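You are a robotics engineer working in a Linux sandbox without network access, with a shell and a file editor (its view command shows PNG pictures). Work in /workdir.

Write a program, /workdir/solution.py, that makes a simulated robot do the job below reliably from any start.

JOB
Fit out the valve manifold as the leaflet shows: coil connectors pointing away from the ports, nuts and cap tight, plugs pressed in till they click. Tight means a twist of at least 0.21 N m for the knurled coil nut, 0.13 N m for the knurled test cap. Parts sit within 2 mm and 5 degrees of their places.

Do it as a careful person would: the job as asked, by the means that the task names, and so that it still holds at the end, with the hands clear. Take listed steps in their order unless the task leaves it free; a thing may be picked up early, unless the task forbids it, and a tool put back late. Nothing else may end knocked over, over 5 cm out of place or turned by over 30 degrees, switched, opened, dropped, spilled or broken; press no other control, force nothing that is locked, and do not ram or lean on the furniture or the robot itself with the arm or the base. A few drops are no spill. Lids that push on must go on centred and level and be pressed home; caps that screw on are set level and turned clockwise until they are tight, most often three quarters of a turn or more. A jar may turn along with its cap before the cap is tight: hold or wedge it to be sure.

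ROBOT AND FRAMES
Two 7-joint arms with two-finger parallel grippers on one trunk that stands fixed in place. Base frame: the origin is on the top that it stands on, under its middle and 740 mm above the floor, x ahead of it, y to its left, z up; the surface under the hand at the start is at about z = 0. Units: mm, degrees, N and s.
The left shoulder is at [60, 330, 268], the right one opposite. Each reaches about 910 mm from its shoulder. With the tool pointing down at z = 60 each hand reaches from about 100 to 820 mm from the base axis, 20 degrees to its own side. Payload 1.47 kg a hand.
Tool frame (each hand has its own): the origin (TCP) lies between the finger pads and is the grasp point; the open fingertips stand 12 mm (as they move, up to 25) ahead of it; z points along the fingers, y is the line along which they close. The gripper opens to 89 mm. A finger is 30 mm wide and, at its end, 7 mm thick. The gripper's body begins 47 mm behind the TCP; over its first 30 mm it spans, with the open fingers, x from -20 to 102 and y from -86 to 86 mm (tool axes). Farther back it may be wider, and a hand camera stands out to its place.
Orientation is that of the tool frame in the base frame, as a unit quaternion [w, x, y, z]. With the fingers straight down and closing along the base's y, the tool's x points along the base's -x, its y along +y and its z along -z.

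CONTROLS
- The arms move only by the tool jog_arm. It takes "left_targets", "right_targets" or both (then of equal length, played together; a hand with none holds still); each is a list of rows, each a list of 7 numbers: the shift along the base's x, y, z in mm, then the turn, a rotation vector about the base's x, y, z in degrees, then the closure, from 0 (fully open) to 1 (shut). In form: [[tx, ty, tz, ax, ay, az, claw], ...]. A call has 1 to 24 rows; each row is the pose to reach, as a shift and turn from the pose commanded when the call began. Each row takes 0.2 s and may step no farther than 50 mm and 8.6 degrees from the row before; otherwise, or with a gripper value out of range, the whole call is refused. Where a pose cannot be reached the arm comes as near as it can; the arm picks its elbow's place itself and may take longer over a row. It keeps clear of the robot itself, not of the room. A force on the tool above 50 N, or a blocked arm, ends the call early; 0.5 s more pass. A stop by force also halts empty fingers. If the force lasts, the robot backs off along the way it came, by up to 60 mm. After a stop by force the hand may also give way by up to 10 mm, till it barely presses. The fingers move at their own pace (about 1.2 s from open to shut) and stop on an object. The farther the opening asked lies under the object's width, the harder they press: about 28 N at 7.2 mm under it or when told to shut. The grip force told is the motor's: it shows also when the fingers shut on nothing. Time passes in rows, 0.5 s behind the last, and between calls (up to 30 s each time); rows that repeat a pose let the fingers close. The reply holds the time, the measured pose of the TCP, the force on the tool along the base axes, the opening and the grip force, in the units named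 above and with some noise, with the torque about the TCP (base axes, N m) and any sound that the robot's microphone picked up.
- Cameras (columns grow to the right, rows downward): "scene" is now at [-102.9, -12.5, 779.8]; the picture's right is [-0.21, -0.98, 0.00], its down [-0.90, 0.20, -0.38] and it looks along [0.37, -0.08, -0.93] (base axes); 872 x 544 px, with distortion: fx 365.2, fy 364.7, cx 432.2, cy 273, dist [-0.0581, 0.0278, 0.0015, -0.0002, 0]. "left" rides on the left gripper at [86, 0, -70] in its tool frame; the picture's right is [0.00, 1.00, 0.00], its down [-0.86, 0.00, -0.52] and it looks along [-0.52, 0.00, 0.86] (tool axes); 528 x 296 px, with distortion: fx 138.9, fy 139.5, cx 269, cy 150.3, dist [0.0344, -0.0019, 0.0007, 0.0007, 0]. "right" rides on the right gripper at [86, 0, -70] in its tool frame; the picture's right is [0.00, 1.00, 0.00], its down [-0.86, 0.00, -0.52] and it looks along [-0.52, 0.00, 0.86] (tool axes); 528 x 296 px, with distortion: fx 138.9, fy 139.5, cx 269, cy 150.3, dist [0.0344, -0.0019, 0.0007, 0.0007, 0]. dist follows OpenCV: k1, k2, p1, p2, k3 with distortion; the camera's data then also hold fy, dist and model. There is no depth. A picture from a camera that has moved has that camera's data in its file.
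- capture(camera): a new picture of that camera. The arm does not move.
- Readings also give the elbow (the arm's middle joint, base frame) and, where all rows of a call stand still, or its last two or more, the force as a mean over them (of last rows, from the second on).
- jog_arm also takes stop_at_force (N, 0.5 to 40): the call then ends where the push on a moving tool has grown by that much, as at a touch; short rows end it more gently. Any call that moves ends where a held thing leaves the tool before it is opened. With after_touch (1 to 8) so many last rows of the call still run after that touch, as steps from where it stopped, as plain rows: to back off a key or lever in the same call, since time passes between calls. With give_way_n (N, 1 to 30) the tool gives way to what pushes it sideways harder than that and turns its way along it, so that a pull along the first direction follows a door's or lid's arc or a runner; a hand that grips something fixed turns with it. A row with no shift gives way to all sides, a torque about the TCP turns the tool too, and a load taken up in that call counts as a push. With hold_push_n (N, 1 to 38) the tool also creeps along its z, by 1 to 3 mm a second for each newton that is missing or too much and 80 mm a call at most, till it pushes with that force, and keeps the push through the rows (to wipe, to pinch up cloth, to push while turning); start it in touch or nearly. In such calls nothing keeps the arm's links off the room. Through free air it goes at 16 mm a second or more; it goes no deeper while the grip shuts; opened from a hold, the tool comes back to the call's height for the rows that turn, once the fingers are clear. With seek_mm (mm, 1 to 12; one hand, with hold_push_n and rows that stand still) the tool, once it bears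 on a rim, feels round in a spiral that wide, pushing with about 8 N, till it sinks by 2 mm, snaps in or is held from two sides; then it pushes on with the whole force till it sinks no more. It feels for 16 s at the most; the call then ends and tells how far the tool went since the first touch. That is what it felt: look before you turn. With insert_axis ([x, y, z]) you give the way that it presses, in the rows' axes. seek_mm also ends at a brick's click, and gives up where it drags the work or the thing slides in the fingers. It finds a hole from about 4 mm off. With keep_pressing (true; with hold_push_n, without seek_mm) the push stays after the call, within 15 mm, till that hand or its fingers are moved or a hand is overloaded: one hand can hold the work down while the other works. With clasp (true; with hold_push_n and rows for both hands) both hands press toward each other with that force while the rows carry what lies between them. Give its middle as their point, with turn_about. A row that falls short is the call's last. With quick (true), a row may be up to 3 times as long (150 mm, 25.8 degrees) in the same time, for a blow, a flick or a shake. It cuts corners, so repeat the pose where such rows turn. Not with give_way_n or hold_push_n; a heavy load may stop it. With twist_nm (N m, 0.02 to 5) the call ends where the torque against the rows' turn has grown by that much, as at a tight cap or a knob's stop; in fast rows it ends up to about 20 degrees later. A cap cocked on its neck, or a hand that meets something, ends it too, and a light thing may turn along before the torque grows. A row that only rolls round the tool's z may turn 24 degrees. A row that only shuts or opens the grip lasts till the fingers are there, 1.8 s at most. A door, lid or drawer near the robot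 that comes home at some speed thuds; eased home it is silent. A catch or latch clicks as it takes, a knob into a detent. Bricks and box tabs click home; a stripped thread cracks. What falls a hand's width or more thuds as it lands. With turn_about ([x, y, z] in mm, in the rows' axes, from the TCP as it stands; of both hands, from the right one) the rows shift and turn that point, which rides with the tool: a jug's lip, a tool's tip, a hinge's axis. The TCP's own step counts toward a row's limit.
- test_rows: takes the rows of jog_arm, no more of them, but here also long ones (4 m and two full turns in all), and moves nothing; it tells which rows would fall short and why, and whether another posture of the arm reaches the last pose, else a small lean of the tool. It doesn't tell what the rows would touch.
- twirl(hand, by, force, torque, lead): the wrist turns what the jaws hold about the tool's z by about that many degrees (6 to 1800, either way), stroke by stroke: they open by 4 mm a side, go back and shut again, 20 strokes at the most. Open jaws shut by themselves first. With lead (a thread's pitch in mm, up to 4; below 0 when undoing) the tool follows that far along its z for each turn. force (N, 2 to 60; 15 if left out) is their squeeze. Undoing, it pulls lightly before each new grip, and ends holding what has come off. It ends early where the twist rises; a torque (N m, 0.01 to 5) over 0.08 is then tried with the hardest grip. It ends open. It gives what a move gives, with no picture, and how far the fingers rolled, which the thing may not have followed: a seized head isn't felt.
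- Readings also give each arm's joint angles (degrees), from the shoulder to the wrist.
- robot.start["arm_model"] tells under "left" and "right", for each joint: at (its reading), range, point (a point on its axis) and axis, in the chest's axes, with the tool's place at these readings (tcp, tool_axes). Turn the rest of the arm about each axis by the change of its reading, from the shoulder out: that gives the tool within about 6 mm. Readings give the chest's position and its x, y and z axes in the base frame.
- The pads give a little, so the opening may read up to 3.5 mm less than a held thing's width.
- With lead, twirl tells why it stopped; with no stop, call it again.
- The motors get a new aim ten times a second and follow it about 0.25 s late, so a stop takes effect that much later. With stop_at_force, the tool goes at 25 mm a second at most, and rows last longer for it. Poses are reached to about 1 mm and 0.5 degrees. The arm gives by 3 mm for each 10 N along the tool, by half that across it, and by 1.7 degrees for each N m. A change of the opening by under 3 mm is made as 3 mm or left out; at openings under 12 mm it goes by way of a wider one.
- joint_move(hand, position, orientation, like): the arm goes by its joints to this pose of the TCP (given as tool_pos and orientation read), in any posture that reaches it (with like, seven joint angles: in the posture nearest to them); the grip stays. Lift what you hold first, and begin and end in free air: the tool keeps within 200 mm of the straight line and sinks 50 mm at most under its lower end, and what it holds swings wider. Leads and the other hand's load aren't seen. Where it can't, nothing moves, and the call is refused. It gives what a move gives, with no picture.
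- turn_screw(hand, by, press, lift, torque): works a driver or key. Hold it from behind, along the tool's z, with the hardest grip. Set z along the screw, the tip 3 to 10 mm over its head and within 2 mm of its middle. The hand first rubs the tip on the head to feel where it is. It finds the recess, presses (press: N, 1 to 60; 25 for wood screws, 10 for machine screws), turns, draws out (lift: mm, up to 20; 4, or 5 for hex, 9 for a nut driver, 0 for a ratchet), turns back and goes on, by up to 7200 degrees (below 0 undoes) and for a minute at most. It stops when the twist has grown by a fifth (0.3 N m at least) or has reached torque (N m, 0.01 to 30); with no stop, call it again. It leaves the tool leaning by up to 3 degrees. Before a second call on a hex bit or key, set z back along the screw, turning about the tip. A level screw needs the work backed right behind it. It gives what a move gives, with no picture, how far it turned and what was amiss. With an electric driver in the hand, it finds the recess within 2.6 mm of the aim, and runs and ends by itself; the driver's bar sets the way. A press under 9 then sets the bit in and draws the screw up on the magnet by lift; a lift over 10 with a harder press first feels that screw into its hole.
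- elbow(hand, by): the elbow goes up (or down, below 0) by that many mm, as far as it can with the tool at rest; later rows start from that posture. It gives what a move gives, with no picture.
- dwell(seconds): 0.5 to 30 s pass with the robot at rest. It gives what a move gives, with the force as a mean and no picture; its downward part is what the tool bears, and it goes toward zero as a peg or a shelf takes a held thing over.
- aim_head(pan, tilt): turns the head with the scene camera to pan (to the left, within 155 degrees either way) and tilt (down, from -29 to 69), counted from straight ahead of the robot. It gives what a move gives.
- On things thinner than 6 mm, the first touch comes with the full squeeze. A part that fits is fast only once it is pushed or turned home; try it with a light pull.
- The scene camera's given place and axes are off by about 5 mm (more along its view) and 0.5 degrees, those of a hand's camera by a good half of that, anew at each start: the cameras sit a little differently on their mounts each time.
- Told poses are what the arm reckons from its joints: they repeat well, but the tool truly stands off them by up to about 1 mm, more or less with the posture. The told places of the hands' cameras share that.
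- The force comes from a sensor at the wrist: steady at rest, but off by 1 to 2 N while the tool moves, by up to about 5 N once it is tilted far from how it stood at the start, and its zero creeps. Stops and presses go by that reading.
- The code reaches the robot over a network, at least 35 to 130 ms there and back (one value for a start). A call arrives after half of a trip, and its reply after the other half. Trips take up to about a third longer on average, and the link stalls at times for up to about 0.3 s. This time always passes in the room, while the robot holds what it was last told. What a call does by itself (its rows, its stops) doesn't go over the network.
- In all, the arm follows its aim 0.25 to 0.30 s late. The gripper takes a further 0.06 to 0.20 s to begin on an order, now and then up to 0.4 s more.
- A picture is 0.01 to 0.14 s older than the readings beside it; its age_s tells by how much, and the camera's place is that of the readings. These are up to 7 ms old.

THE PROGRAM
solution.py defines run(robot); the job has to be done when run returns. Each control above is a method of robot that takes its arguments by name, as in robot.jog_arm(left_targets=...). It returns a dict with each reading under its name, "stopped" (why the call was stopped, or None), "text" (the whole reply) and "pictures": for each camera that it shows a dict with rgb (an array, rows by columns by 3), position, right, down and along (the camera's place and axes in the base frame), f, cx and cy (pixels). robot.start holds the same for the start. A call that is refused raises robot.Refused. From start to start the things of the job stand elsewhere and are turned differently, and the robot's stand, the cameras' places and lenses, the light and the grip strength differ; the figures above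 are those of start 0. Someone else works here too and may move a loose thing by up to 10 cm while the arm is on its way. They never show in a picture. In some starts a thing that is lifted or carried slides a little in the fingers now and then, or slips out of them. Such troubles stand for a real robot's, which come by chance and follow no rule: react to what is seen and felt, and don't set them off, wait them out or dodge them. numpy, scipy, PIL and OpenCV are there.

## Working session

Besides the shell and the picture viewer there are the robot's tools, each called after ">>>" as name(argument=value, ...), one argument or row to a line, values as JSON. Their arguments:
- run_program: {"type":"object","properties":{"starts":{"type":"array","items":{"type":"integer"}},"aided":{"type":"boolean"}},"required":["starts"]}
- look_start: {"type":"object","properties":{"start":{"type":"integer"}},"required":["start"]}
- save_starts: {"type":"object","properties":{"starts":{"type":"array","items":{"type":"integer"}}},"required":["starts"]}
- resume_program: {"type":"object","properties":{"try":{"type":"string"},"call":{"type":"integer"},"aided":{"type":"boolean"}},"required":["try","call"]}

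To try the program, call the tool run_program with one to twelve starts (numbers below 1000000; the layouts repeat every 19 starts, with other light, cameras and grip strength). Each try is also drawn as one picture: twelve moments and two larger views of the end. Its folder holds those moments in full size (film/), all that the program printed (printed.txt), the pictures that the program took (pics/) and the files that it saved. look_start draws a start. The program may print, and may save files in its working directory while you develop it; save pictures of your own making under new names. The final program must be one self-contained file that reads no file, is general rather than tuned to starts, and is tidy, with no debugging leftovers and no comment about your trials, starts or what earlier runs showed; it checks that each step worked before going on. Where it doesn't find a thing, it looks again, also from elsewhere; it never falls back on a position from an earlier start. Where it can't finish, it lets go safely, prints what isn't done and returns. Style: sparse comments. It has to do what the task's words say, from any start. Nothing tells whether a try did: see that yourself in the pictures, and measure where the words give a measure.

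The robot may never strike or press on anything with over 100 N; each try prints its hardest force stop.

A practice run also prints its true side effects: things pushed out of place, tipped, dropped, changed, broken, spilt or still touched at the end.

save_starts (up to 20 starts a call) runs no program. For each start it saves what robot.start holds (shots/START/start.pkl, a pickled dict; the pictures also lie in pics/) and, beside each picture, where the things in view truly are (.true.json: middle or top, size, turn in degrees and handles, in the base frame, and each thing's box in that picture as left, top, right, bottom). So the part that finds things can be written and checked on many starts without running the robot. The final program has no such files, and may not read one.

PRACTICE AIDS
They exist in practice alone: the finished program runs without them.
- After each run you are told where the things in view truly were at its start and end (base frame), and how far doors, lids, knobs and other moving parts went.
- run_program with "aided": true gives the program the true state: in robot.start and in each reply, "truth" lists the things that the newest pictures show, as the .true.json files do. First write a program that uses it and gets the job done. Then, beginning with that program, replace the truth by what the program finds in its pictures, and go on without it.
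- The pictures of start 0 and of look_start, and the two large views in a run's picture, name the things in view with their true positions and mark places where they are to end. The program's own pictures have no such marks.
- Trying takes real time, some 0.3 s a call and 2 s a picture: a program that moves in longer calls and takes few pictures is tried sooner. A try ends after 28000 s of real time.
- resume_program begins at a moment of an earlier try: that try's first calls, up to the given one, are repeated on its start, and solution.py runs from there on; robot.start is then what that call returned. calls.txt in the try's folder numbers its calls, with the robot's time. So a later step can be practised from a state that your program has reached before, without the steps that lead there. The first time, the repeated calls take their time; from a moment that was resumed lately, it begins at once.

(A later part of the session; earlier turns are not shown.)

```bash
cd /workdir && ls && cat build.sh && wc -l src/*.py && cat src/a_head.py src/b_vision.py
```

```text
__pycache__
base0.py
build.sh
cal0.npy
dv.py
e1.py
ev.sh
fall.py
fitman.py
geo.py
lay.py
lib.py
mont.py
o.sh
pics
runs
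rv.py
sh.sh
sheet.py
shots
show.py
solution.py
src
src_019
src_020
src_024
src_026
start0
sub.py
t1.py
t10.py
t11.py
t12.py
t13.py
t14.py
t15.py
t16.py
t17.py
t18.py
t19.py
t2.py
t20.py
t21.py
t22.py
t23.py
t24.py
t25.py
t26.py
t27.py
t28.py
t29.py
t3.py
t30.py
t31.py
t32.py
t33.py
t34.py
t35.py
t36.py
t37.py
t38.py
t39.py
t4.py
t40.py
t41.py
t42.py
t43.py
t44.py
t45.py
t46.py
t47.py
t48.py
t49.py
t5.py
t50.py
t51.py
t52.py
t6.py
t7.py
t8.py
t9.py
tv.py
v
x1.py
x2.py
x3.py
x4.py
x5.py
#!/bin/bash
# usage: build.sh final | dev [extra.py]
cd /workdir
if [ "$1" = final ]; then cat src/[a-e]_*.py > solution.py; else cat src/[a-e]_*.py $2 src/dev.py $3 > solution.py; fi
cat src/[a-e]_*.py > lib.py
python -m py_compile solution.py && wc -l solution.py
   67 src/a_head.py
  553 src/b_vision.py
  179 src/c_arm.py
  433 src/d_bench.py
   66 src/dev.py
  262 src/e_job.py
 1560 total
"""Fits out the valve manifold: coils, coil nuts, test cap and port plugs, in the leaflet's order.

Lengths are in mm, angles in degrees, forces in N. A hand pose is (x, y, z, swing, tilt): swing is
the tool's yaw counted from the line out of the arm's own base, tilt its lean about the closing axis.
"""
from dataclasses import dataclass, field, replace
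from functools import lru_cache

import cv2
import numpy as np
from scipy.ndimage import map_coordinates
from scipy.optimize import least_squares
from scipy.spatial.transform import Rotation

DOWN = np.diag([-1.0, 1.0, -1.0])
TRAVEL_Z = 175.0
LANE = (320.0, 400.0)
SWING = (40.0, 320.0)


class Failure(Exception):
    """The job cannot go on."""


class Mishap(Exception):
    """A step did not work and can be tried again."""


def wrap(angle, period=360.0):
    return (angle + period / 2) % period - period / 2


def heading(angle):
    angle = np.radians(angle)
    return np.stack([np.cos(angle), np.sin(angle)], -1)


def bearing(vector):
    return np.degrees(np.arctan2(vector[..., 1], vector[..., 0]))


def norm(vectors):
    return np.linalg.norm(vectors, axis=-1)


def spin(yaw):
    c, s = heading(yaw)
    return np.array([[c, -s, 0.0], [s, c, 0.0], [0.0, 0.0, 1.0]])


def tipped(angle, axis='y'):
    return Rotation.from_euler(axis, angle, degrees=True).as_matrix()


def tool_axes(yaw, tilt):
    angles = np.stack(np.broadcast_arrays(yaw, tilt), -1)
    return Rotation.from_euler('ZY', angles, degrees=True).as_matrix() @ DOWN


def raised(pose, height):
    return pose + np.array([0, 0, height, 0, 0])


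def fingertip(width):
    """How far the fingertips stand ahead of the TCP at this opening."""
    return np.sqrt(55.0 ** 2 - (width / 2 - 8.9) ** 2) - 30.0


@dataclass(frozen=True)
class Solid:
    """An upright prism with a rounded-rectangle section: centre, half sides, corner radius, heights."""
    x: float
    y: float
    a: float
    b: float
    radius: float
    low: float
    high: float

    def vertices(self):
        around = heading(np.arange(7.5, 360, 15))
        ring = np.sign(around) * [self.a, self.b] + 1.006 * self.radius * around + [self.x, self.y]
        return np.vstack([np.c_[ring, np.full(len(ring), z)] for z in (self.low, self.high)])

    def distance(self, points):
        out = np.abs(points[..., :2] - [self.x, self.y]) - [self.a, self.b]
        side = norm(np.maximum(out, 0)) + np.minimum(out.max(-1), 0) - self.radius
        return np.maximum(side, np.maximum(points[..., 2] - self.high, self.low - points[..., 2]))


def cylinder(radius, low, high, x=0.0, y=0.0):
    return Solid(x, y, 0, 0, radius, low, high)


STEMS = [(26.0, y) for y in (62.0, 0.0, -62.0)]
PORTS = [(-32.0, y) for y in (74.0, 39.0, -39.0, -74.0)]
TEST_POINT = (-32.0, 0.0)
MAT, DECK = 3.0, 34.5
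SHAPES = {
    'coil': [Solid(0, 0, 9, 9, 10, 0, 44), Solid(22.5, 0, 4, 13, 0.5, 10, 37)],
    'nut': [cylinder(14, 0, 16)],
    'cap': [cylinder(11, 0, 19)],
    'plug': [cylinder(8, 0, 9), cylinder(11.5, 9, 11), cylinder(7.5, 11, 23)],
    'mat': [Solid(0, 0, 70, 115, 0, 0, MAT)],
    'manifold': [Solid(0, 0, 53, 93, 2, MAT, DECK), cylinder(7, DECK, 63, *TEST_POINT),
                 *(cylinder(6.5, DECK, 97, *stem) for stem in STEMS)],
    'leaflet': [Solid(50, y, 50, 70, 0, z, z + 102) for y in (-140, 0, 140) for z in (0, 102, 204)],
    'column': [cylinder(65, 0, 12), Solid(-70, 0, 22, 25, 0, 0, 70), *(cylinder(52, z, z + 100) for z in (0, 100, 200))],
    'shoulder': [cylinder(125, 200, 420)],
    'mast': [cylinder(49, 0, 48), cylinder(42, 48, 90), Solid(-5, 0, 76, 26, 0, 84, 112), cylinder(42, 65, 120, -88),
             *(cylinder(30, z, z + 80, 0.3 * (70 - z)) for z in range(110, 600, 80))],
}
# The ways in which a fallen part can rest, each with the lead in score that it needs over standing upright.
FALLEN = {
    'coil': [(tipped(angle, axis), 0.01) for axis in 'yx' for angle in (-90, 90)] + [(tipped(180), 0.01)],
    'nut': [(tipped(90), 0.0), (tipped(180), 0.02)],
    'cap': [(tipped(90), 0.025), (tipped(180), 0.02)],
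    'plug': [(tipped(108), 0.005), (tipped(69), 0.02), (tipped(180), 0.025)],
}
LEAFLET_INK = [(-195, -58, 25, 107), (-40, 90, 35, 85), (-30, 65, 85, 118), (102, 192, 168, 200), (-35, 195, 280, 298),
               (-190, -110, 190, 240)]
PINS = [Solid(32.5, 0, 5.5, 3.2, 0, 31, 32.4), *(Solid(32.5, y, 5.5, 0.7, 0, 20, 26.3) for y in (-9, 9))]
KINDS = {'grey': ('nut', 'coil'), 'green': ('coil',), 'yellow': ('plug', 'cap'), 'red': ('plug',), 'blue': ('plug',)}


@dataclass(eq=False)
class Thing:
    kind: str
    origin: np.ndarray
    axes: np.ndarray = field(default_factory=lambda: np.eye(3))
    colour: str = 'grey'
    score: float = 0.0
    grain: float = 9.0
    views: tuple = ()

    @property
    def height(self):
        return SHAPES[self.kind][-1 if self.kind == 'plug' else 0].high

    @property
    def centre(self):
        return self.to_world([0, 0, self.height / 2])

    @property
    def yaw(self):
        return bearing(self.axes[:, 0])

    @property
    def upright(self):
        return self.axes[2, 2] > 0.98

    @property
    def round(self):
        """True if it looks the same however it is turned on the table."""
        return self.kind != 'coil' and abs(self.axes[2, 2]) > 0.98

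    @property
    def solids(self):
        return SHAPES[self.kind] + PINS * (self.kind == 'coil')

    @property
    def lowest(self):
        return min(self.to_world(solid.vertices())[:, 2].min() for solid in self.solids)

    def lies_like(self, other):
        alike = (self.axes * other.axes).sum(0) > 0.97
        return self.kind == other.kind and (alike.all() if self.kind == 'coil' else alike[2])

    def to_world(self, points):
        return self.origin + np.asarray(points) @ self.axes.T

    def to_own(self, points):
        return (points - self.origin) @ self.axes

    def placed(self, origin, axes):
        """A copy of a thing that is given in the frame with this origin and these axes."""
        return Thing(self.kind, origin + axes @ self.origin, axes @ self.axes, self.colour)

    def relative(self, origin, axes):
        return self.placed(-origin @ axes, axes.T)

    def moved(self, twist):
        """A copy shifted by twist[:3] and turned about its middle by the rotation vector twist[3:]."""
        turn, centre = Rotation.from_rotvec(twist[3:], degrees=True).as_matrix(), self.centre
        return Thing(self.kind, centre + twist[:3] + turn @ (self.origin - centre), turn @ self.axes, self.colour)

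    def spun(self, yaw):
        return self.moved(np.r_[0, 0, 0, 0, 0, yaw])

    def hulls(self):
        return [self.to_world(solid.vertices()) for solid in SHAPES[self.kind]]

    def distance(self, points):
        own = self.to_own(points)
        return np.min([solid.distance(own) for solid in self.solids], 0)


class View:
    """A picture with its camera; pixels behind known obstacles are marked as blocked."""

    def __init__(self, picture, error=np.zeros(6), screens=()):
        self.picture, self.error = picture, error
        self.origin, self.axes = self.camera(error)
        rgb = picture['rgb'].astype(np.float32) + 1
        self.rgb = rgb / np.median(rgb[:len(rgb) * 2 // 3].reshape(-1, 3), 0).astype(np.float32)
        self.shade = self.rgb.min(2)
        self.blocked, self.mat = self.mask(screens), None

    def mask(self, hulls):
        mask = np.zeros(self.shade.shape, np.uint8)
        for vertices in hulls:
            ahead = vertices[(vertices - self.origin) @ self.axes[:, 2] > 5]
            if len(ahead) > 2:
                cv2.fillConvexPoly(mask, cv2.convexHull(self.project(ahead).round().astype(np.int32)), 1)
        return cv2.dilate(mask, np.ones((3, 3), np.uint8))

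    def veil(self, mat):
        """Paints the dark mat in the table's colour, so that coloured parts can be found on it too."""
        self.mat, inside = mat, self.mask(mat.hulls())
        around = (cv2.dilate(inside, np.ones((9, 9), np.uint8)) > inside) & (self.blocked == 0)
        if around.any():
            plain = np.clip((0.23 - np.ptp(self.rgb, axis=2)) / 0.15, 0, 1) * inside
            self.rgb += plain[..., None] * (np.median(self.rgb[around], 0) - self.rgb)
            self.shade = self.rgb.min(2)

    def floor(self, spot):
        return MAT if self.mat and self.mat.distance(spot * [1, 1, 0]) <= 0 else 0.0

    def camera(self, error):
        axes = np.c_[self.picture['right'], self.picture['down'], self.picture['along']]
        return self.picture['position'] + axes @ error[:3], axes @ Rotation.from_rotvec(error[3:], degrees=True).as_matrix()

    def project(self, points, error=None):
        origin, axes = (self.origin, self.axes) if error is None else self.camera(self.error + error)
        local = (points - origin) @ axes
        depth = np.maximum(local[..., 2], 1.0)
        x, y = local[..., 0] / depth, local[..., 1] / depth
        k1, k2, p1, p2, k3 = self.picture['dist']
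        r = np.minimum(x * x + y * y, 6.0)
        gain = 1 + r * (k1 + r * (k2 + r * k3))
        u = x * gain + np.clip(2 * p1 * x * y + p2 * (r + 2 * x * x), -0.1, 0.1)
        v = y * gain + np.clip(p1 * (r + 2 * y * y) + 2 * p2 * x * y, -0.1, 0.1)
        pixels = np.stack([self.picture['f'] * u + self.picture['cx'], self.picture['fy'] * v + self.picture['cy']], -1)
        return np.clip(pixels, -5000, 5000)

    def grain(self, point):
        """Millimetres to the pixel at this point."""
        return max((point - self.origin) @ self.axes[:, 2], 0.6 * norm(point - self.origin)) / self.picture['f']

    def covers(self, points):
        return norm(points[..., :2] - self.origin[:2]) < 1.5 * self.origin[2]

    def open_at(self, pixels):
        u, v = np.moveaxis(pixels.round().astype(int), -1, 0)
        rows, columns = self.blocked.shape
        inside = (u > 1) & (v > 1) & (u < columns - 2) & (v < rows - 2)
        return inside & (self.blocked[np.clip(v, 0, rows - 1), np.clip(u, 0, columns - 1)] == 0)

    def warp(self, points):
        pixels = self.project(points).astype(np.float32)
        return cv2.remap(self.rgb, pixels, None, cv2.INTER_LINEAR, borderMode=cv2.BORDER_REPLICATE), self.open_at(pixels)

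    def edges(self, pixels, normals, signs, reach):
        """The strongest step along each normal: brighter outside for sign 1, darker for -1, either for 0."""
        steps = np.arange(-reach - 0.6, reach + 0.61, 0.2)
        line = pixels[:, None] + steps[:, None] * normals[:, None]
        profile = map_coordinates(self.shade, [line[..., 1], line[..., 0]], order=3, mode='nearest')
        rise = (profile[:, 6:] - profile[:, :-6]) / np.maximum(profile.max(1, keepdims=True), 0.3)
        rise = np.where(signs[:, None] == 0, np.abs(rise), rise * signs[:, None])
        best = rise.argmax(1)
        good = (rise.max(1) > 0.08) & (best > 0) & (best < rise.shape[1] - 1) & self.open_at(pixels)
        return pixels + steps[3:-3][best, None] * normals, good


def circle(x, y, z, radius, count):
    around = np.c_[heading(np.arange(count) * 360 / count), np.zeros(count)]
    return np.array([x, y, z]) + radius * around, around


def mark_normals(view, points, outward):
    """Picture normals of level edges, given by their points and outward directions."""
    pixels = view.project(points)
    along = view.project(points + 0.1 * np.cross([0, 0, 1.0], outward)) - pixels
    normals = along[:, ::-1] * [1, -1] / np.maximum(norm(along), 1e-9)[:, None]
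    return normals * np.sign(((view.project(points + 0.1 * outward) - pixels) * normals).sum(1))[:, None]


def outline(view, thing):
    """Points of the thing on its visible edges, with their picture normals and signs."""
    rims = []
    for vertices in thing.hulls():
        pixels = view.project(vertices).astype(np.float32)
        order = cv2.convexHull(pixels, returnPoints=False)[:, 0]
        rims.append((vertices[order], pixels[order]))
    points, normals = [], []
    for vertices, pixels in rims:
        sides = np.roll(pixels, -1, 0) - pixels
        run = np.r_[0, np.cumsum(np.maximum(norm(sides), 1e-6))]
        marks = (np.arange(48) + 0.5) * run[-1] / 48
        index = np.searchsorted(run, marks) - 1
        share = ((marks - run[index]) / np.diff(run)[index])[:, None]
        spots = pixels[index] + share * sides[index]
        free = [all(cv2.pointPolygonTest(other, tuple(spot), True) < -0.4 for _, other in rims if other is not pixels)
                for spot in spots.tolist()]
        points.append((vertices[index] * (1 - share) + np.roll(vertices, -1, 0)[index] * share)[free])
        normals.append((sides[index][:, ::-1] * [1, -1] / np.diff(run)[index, None])[free])
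    signs = [np.ones(sum(map(len, points)))]
    if thing.kind == 'coil' and thing.axes[2, 2] > 0.9:
        for radius, sign in ((11.7, -1), (7.2, 1)):
            ring, outward = circle(0, 0, 44, radius, 16)
            points.append(thing.to_world(ring))
            normals.append(mark_normals(view, points[-1], outward @ thing.axes.T))
            signs.append(np.full(16, sign))
    return np.vstack(points), np.vstack(normals), np.concatenate(signs)


def fit(view, thing, reaches=(5.0, 3.0, 1.5)):
    """Slides the thing over the table until its outline lies on the edges, which blur shifts toward the dark side."""
    moves = np.eye(6)[[0, 1] if thing.round else [0, 1, 5]]
    for reach in reaches:
        points, normals, signs = outline(view, thing)
        found, good = view.edges(view.project(points), normals, signs, max(reach / view.grain(thing.centre), 1.3) + 0.6)
        own = thing.to_own(points)

        def misfit(values):
            blur, amounts = values[0], values[1:]
            gaps = ((view.project(thing.moved(amounts @ moves).to_world(own)) - found) * normals).sum(1)
            return np.r_[(gaps - blur * signs)[good], 0.02 * amounts, 2 * (blur - 0.4)]

        result = least_squares(misfit, np.zeros(len(moves) + 1), loss='cauchy', f_scale=max(reach / 4, 0.8), max_nfev=8)
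< truncated lines 434-457 >
...)[0], 3)] * int(eye[2] > 0) + [(circle(0, 0, 44 * (eye[2] > 0), 7.2, 16)[0], 4)]
    elif thing.kind in ('nut', 'cap') and -eye[2] > 0.15 * norm(eye):
        floor = circle(0, 0, 11, 6.7, 16)[0]
        floor += (eye - floor) * 11 / (11 - eye[2])
        layers += [(circle(0, 0, 0, 6.7, 16)[0], 4), (floor / np.maximum(norm(floor) / 6, 1)[:, None], 3)]
    return [(thing.to_world(points), label) for points, label in layers]


def appraise(view, thing):
    """How much of the picture around the thing a flat-shaded drawing of it explains, and the thing's tint."""
    centre = thing.centre
    ray = (centre - view.origin) / norm(centre - view.origin)
    across = np.cross(ray, view.axes[:, 1])
    frame = np.array([across, np.cross(ray, across)]) / norm(across)
    step = 1.25 if thing.kind == 'coil' else 0.6
    offsets = np.stack(np.meshgrid(*[np.arange(-40, 41)] * 2), -1)
    rgb, seen = view.warp(centre + step * offsets @ frame)

    def paint(layers):
        canvas = np.zeros((243, 243), np.uint8)
        for vertices, label in layers:
            rays = vertices - view.origin
            flat = (rays * (norm(centre - view.origin) / (rays @ ray))[:, None]) @ frame.T * 3 / step + 121
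            cv2.fillConvexPoly(canvas, cv2.convexHull((16 * flat).round().astype(np.int32)), label, shift=4)
        return canvas

    def soft(mask, blur):
        return cv2.GaussianBlur(cv2.resize(mask.astype(np.float32), (81, 81), interpolation=cv2.INTER_AREA), (0, 0), blur)

    labels, blur = paint(faces(view, thing)), 0.65 * view.grain(centre) / step
    regions = [soft(labels == label, blur) for label in range(1, 7)]
    table = 1 - sum(regions)
    footprint = paint([(vertices * [1, 1, 0] + [0, 0, thing.origin[2] * thing.upright], 1) for vertices in thing.hulls()])
    body = table < 0.5
    nearby = cv2.distanceTransform((~body).astype(np.uint8), cv2.DIST_L2, 3) < 13
    window = seen & (norm(offsets) < 34 if thing.kind == 'coil' else nearby & (norm(offsets) < 40))
    if (body & window).sum() < 0.6 * body.sum() or (~body & window).sum() < 250:
        return 0.0, np.ones(3)
    sideways = frame @ np.cross(thing.axes[:, 2], ray)
    streaks = [regions[0] * wave(pitch * offsets @ sideways / (norm(sideways) + 1e-6))
               for wave in (np.sin, np.cos) for pitch in (0.15, 0.3) if thing.kind != 'coil']
    basis = np.stack([table, *regions, table * soft(footprint, 6), table * offsets[..., 0] / 40,
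                      table * offsets[..., 1] / 40, *streaks], -1)[window]
    stiffness = np.diag([0.01] * 10 + [5] * len(streaks))
    colours = np.linalg.solve(basis.T @ basis + stiffness, basis.T @ rgb[window])
    colours[6] = np.clip(colours[6], 0.15 * colours[0], 0.55 * colours[0])
    error = np.abs(rgb[window] - basis @ colours).sum() / np.abs(rgb[window] - np.median(rgb[window & ~body], 0)).sum()
    areas = basis[:, 1:3].sum(0)
    tint = areas @ colours[1:3] / areas.sum() / np.maximum(colours[0], 0.05)
    end, ring, bore = colours[2:5].sum(1)
    belied = regions[3].sum() > 1 and (ring < 1.3 * end if thing.kind == 'coil' and regions[2].any() else bore > 0.8 * end)
    return (1 - error - belied * (0.2 if thing.upright else 0.1)) * (tint.min() < 0.85), np.maximum(tint, 0.01)


def rate(view, thing, earlier=()):
    """The thing with its colour and its mean score in this picture and the earlier ones."""
    score, tint = appraise(view, thing)
    score = np.mean([score, *(appraise(other, fit(other, thing, (2.5, 1.5)))[0] for other in earlier)])
    return replace(thing, colour=colour_name(tint), score=float(score), grain=view.grain(thing.centre))


def resting(kind, axes, view, spot):
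    """A thing of this kind lying on the table, its middle seen where the spot is."""
    thing = Thing(kind, np.zeros(3), axes)
    lift = thing.centre[2] - thing.lowest + view.floor(spot)
    ray = spot - view.origin
    return thing.moved(np.r_[view.origin + ray * (lift - view.origin[2]) / ray[2] - thing.centre, 0, 0, 0])


def under_ring(view, coil):
    """The coil moved so that its bright top ring lies on the best such ring nearby."""
    offsets = np.stack(np.meshgrid(*[np.arange(-44.0, 45)] * 2), -1)
    shade = view.warp(coil.centre + [0, 0, 22] + offsets @ np.eye(2, 3))[0].min(2)
    radius = norm(offsets[24:-24, 24:-24])
    ring, bore, body = (cv2.filter2D(shade, -1, (mask / mask.sum()).astype(np.float32))
                        for mask in (abs(radius - 9.5) < 2, radius < 5, abs(radius - 16) < 2))
    contrast = (2 * ring - bore - body - np.maximum(bore, body)) - 9 * (norm(offsets) > 26)
    return coil.moved(np.r_[offsets.reshape(-1, 2)[contrast.argmax()], 0, 0, 0, 0])


def over_shade(view, coil):
    """The coil moved so that its outline takes in the darkest patch nearby."""
    centre, offsets = coil.centre, np.stack(np.meshgrid(*[np.arange(-80.0, 81, 2)] * 2), -1)
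    rgb, seen = view.warp(centre + offsets @ np.eye(2, 3))
    mask = np.zeros((61, 61), np.uint8)
    for vertices in coil.hulls():
        rays = vertices - view.origin
        flat = (view.origin + rays * (centre[2] - view.origin[2]) / rays[:, 2:] - centre)[:, :2] / 2 + 30
        cv2.fillConvexPoly(mask, cv2.convexHull(flat.clip(-99, 160).round().astype(np.int32)), 1)
    match = cv2.filter2D(np.clip(0.5 - rgb.min(2), -0.1, 0.1) * seen, -1, mask.astype(np.float32))
    return coil.moved(np.r_[offsets.reshape(-1, 2)[np.where(norm(offsets) < 26, match, -np.inf).argmax()], 0, 0, 0, 0])


def best_turn(view, thing, earlier):
    """The thing turned and slid on the table to where it best explains the pictures."""
    if thing.kind == 'coil' and thing.upright:
        starts = list(map(under_ring(view, thing).spun, range(0, 360, 18)))
    elif thing.kind == 'coil':
        starts = [over_shade(view, thing.spun(yaw)) for yaw in range(0, 360, 15)]
    else:
        starts = [fit(view, thing.spun(yaw), (6.0,)) for yaw in range(0, 1 if thing.round else 360, 24)]
    starts = sorted(starts, key=lambda start: -sum(appraise(other, start)[0] for other in (view, *earlier)))[:4]
    return max((rate(view, fit(view, start), earlier) for start in starts), key=lambda guess: guess.score)


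def identify(view, spot, kinds, upset, earlier=()):
    """The part that best explains the spot; the kinds in upset may also lie on a side or on their heads."""
    guesses = []
    for kind in kinds:
        first = rate(view, resting(kind, np.eye(3), view, spot))
        if first.score > 0 and kind in KINDS[first.colour]:
            for axes, lead in [(np.eye(3), 0.0)] + FALLEN[kind] * (kind in upset):
                guess = best_turn(view, resting(kind, axes, view, spot), earlier)
                guesses.append(replace(guess, score=guess.score - lead))
    return max((thing for thing in guesses if thing.kind in KINDS[thing.colour]), key=lambda thing: thing.score, default=None)


def table_grid(z, step):
    return np.stack([*np.meshgrid(np.arange(-110, 570, step), np.arange(-800, 800, step), indexing='ij')], -1) \
        @ np.eye(2, 3) + [0, 0, z]


def blobs(view):
    """Spots that are darker than the table around them, each with the kinds that its size allows."""
    grid = table_grid(10, 2.5)
    rgb, seen = view.warp(grid)
    seen &= view.covers(grid)
    coarse = np.clip(rgb[::3, ::3] * 120, 1, 255).astype(np.uint8)
    coarse[~seen[::3, ::3]] = np.median(coarse[seen[::3, ::3]], 0) if seen.sum() > 99 else 120
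    table = cv2.resize(cv2.medianBlur(coarse, 25), rgb.shape[1::-1]) / 120
    dark = (np.clip((0.9 - (rgb / table).min(2)) / 0.18, 0, 1) * seen).astype(np.float32)
    spots = []
    for sigma, window, kinds in ((3.2, 9, ('nut', 'cap', 'plug')), (7.5, 19, ('coil',))):
        if 'coil' in kinds:
            dark = cv2.morphologyEx(dark, cv2.MORPH_CLOSE, np.ones((5, 5), np.uint8))
        depth = cv2.GaussianBlur(dark, (0, 0), sigma) - cv2.GaussianBlur(dark, (0, 0), 2.5 * sigma)
        peaks = (depth > 0.27) & (depth == cv2.dilate(depth, np.ones((window, window), np.uint8)))
        spots += [(spot, kinds) for spot in grid[peaks]]
    return spots


def find_parts(view, wanted, upset):
    found = [identify(view, spot, [kind for kind in kinds if kind in wanted], upset) for spot, kinds in blobs(view)]
    found, parts = [thing for thing in found if thing and thing.score > 0.5], []
    for thing in sorted(found, key=lambda thing: -thing.score - 0.1 * (thing.kind == 'coil')):
        if all(other.distance(thing.centre) > 4 and thing.distance(other.centre) > 4 for other in parts):
            parts.append(thing)
    return parts


def find_manifold(view, yaws):
    """Rough pose of the manifold from its dark ports and the dark mat under it, with a score."""
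    step, maps = 2.5, []
    for z in (MAT, DECK):
        rgb, seen = view.warp(table_grid(z, step))
        maps.append((np.clip((0.6 - rgb.max(2)) / 0.25, 0, 1) * seen).astype(np.float32))
    offsets = step * np.stack(np.meshgrid(*[np.arange(-62, 63)] * 2, indexing='ij'), -1)
    best = (-1.0, None)
    for yaw in yaws:
        own = offsets @ spin(yaw)[:2, :2]
        mat, deck = (np.abs(own) - [70, 115]).max(-1), (np.abs(own) - [55, 95]).max(-1)
        port = np.min([norm(own - port) for port in PORTS], 0)
        masks = (((mat < -2) & (deck > 2), (mat > 3) & (mat < 16)), (port < 7, (port > 11) & (deck < -3)))
        score = sum(cv2.filter2D(dark, -1, (on / on.sum() - off / off.sum()).astype(np.float32))
                    for dark, (on, off) in zip(maps, masks))
        if score.max() > best[0]:
            where = np.unravel_index(score.argmax(), score.shape)
            best = (score.max(), Thing('manifold', table_grid(0, step)[where], spin(yaw)))
    best[1].score = float(best[0])
    return best[1]


def find_leaflet(view):
    """Pose of the leaning leaflet from the large dark pictures printed on it, with a score."""
    sheet = np.stack(np.meshgrid(np.arange(-900, 901, 6.0), np.arange(6, 300, 6.0)), -1) @ np.eye(3)[1:]
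    across, up = np.moveaxis(sheet[:, 115:186, 1:], -1, 0)
    paper = np.ones(across.shape, np.float32)
    for right, left, low, high in LEAFLET_INK:
        paper[(across > right) & (across < left) & (up > low) & (up < high)] = 0
    best = Thing('leaflet', np.zeros(3), score=-1.0)
    for yaw in range(-15, 16, 3):
        axes = Rotation.from_euler('ZY', [yaw, 27], degrees=True).as_matrix()
        for x in range(360, 680, 6):
            rgb, seen = view.warp([x, 0, 0] + sheet @ axes.T)
            match = cv2.matchTemplate(np.where(seen, np.minimum(rgb.min(2), 0.8), 0.7), paper, cv2.TM_CCOEFF_NORMED)[0]
            if match.max() > best.score:
                best = Thing('leaflet', [x, 0, 0] + axes[:, 1] * (6 * match.argmax() - 690), axes, score=match.max())
    return best


def manifold_marks():
    """Level edges of the manifold: points, outward directions and signs."""
    marks = [(*circle(*port, DECK, 9, 20), 1) for port in PORTS]
    marks += [(*circle(*stem, 97, 5, 12), 0) for stem in STEMS] + [(*circle(*TEST_POINT, 62.7, 5, 12), 0)]
    for half, z, sign in (((54.5, 94.5), DECK, -1), ((70, 115), MAT, 1)):
        for outward in np.array([(1, 0), (-1, 0), (0, 1), (0, -1)]):
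            along = np.linspace(-0.85, 0.85, 16)[:, None] * np.abs(outward[::-1])
            marks.append((np.c_[(outward + along) * half, np.full(16, z)], np.tile([*outward, 0], (16, 1)), sign))
    return (np.vstack([m[0] for m in marks]), np.vstack([m[1] for m in marks]),
            np.concatenate([np.full(len(m[0]), m[2]) for m in marks]))


def fit_manifold(views, manifold, reach=3, calibrate=False):
    """Fits the camera's mounting error (if asked), the edges' blur and the manifold's pose to the pictures."""
    points, outward, signs = manifold_marks()
    values = np.r_[np.zeros(7), manifold.origin[:2], manifold.yaw]
    stiffness = np.r_[np.array([0.3, 0.3, 0.2, 2, 2, 2]) * (1 if calibrate else 1000), 3]

    def placed(values):
        return Thing('manifold', np.r_[values[7:9], 0], spin(values[9]))

    for reach in (*range(reach, 1, -1), 1.5, 1.5):
        thing, matches, visible = placed(values), [], 0
        world = thing.to_world(points)
        for view in views:
            rays = thing.to_own(view.origin) - points
            at_deck = points + rays * ((DECK - points[:, 2]) / rays[:, 2])[:, None]
            hidden = (points[:, 2] < 10) & ((np.abs(at_deck[:, :2]) - [55, 95]).max(1) < 3)
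            normals = mark_normals(view, world, outward @ thing.axes.T)
            found, good = view.edges(view.project(world, values[:6]), normals, signs, reach)
            matches.append((view, good & ~hidden, found, normals))
            visible += max((view.open_at(view.project(world)) & ~hidden).sum(), 60)

        def misfit(values):
            world = placed(values).to_world(points)
            gaps = [(((view.project(world, values[:6]) - found) * normals).sum(1) + values[6] * signs)[good]
                    for view, good, found, normals in matches]
            return np.concatenate([*gaps, np.repeat(values[:7] * stiffness / 4, 16)])

        result = least_squares(misfit, values, loss='cauchy', f_scale=max(reach / 5, 0.6), max_nfev=12)
        values = result.x
    manifold = placed(values)
    manifold.score = float((np.abs(result.fun[:-112]) < 0.5).sum() / visible)
    return manifold, values[:6]


def hand_solids(width):
    """Corner points of the hand's convex pieces in the tool frame."""
    def block(*levels):
        return np.array([(x, y, z) for xs, ys, z in levels for x in xs for y in ys], float)

    half, tip, knuckle = width / 2, fingertip(width), 60 + 0.3 * width
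    pieces = [block(((-20, 37), (-51, 51), -47), ((-20, 37), (-51, 51), -75)),
              block(((-60, 45), (-51, 51), -75), ((-60, 45), (-51, 51), -150)),
              block(((72, 110), (-20, 20), -62), ((40, 110), (-20, 20), -100))]
    for side in (-1, 1):
        def span(inner, outer):
            return side * inner, side * outer
        pieces += [block(((-15, 15), span(half, half + 7), tip), ((-15, 15), span(half, half + 8), tip - 40)),
                   block(((-10, 10), span(half, half + 13), tip - 9), ((-13, 13), span(half, half + 17), tip - 45)),
                   block(((-16, 16), span(half, half + 19), tip - 42), ((-18, 18), span(half, knuckle), -45),
                         ((-18, 18), span(half, knuckle), -65))]
    return pieces


@lru_cache
def hand_points(width):
    """Points all over the hand and the wrist in the tool frame."""
    clouds = [circle(0, 0, z, 55, 16)[0] for z in range(-300, -150, 30)]
    for index, piece in enumerate(hand_solids(width)):
        levels = piece.reshape(-1, 2, 2, 3)
        counts = (np.ptp(piece, axis=0)[[2, 0, 1]] / (14 if index < 3 else 6)).astype(int) + 2
        grid = np.indices(counts).reshape(3, -1).T / (counts - 1)
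        skin = grid[(grid % 1 == 0).any(1)] * (np.array(levels.shape[:3]) - 1)
        clouds.append(np.stack([map_coordinates(levels[..., i], skin.T, order=1) for i in range(3)], -1))
    return np.vstack(clouds)
```

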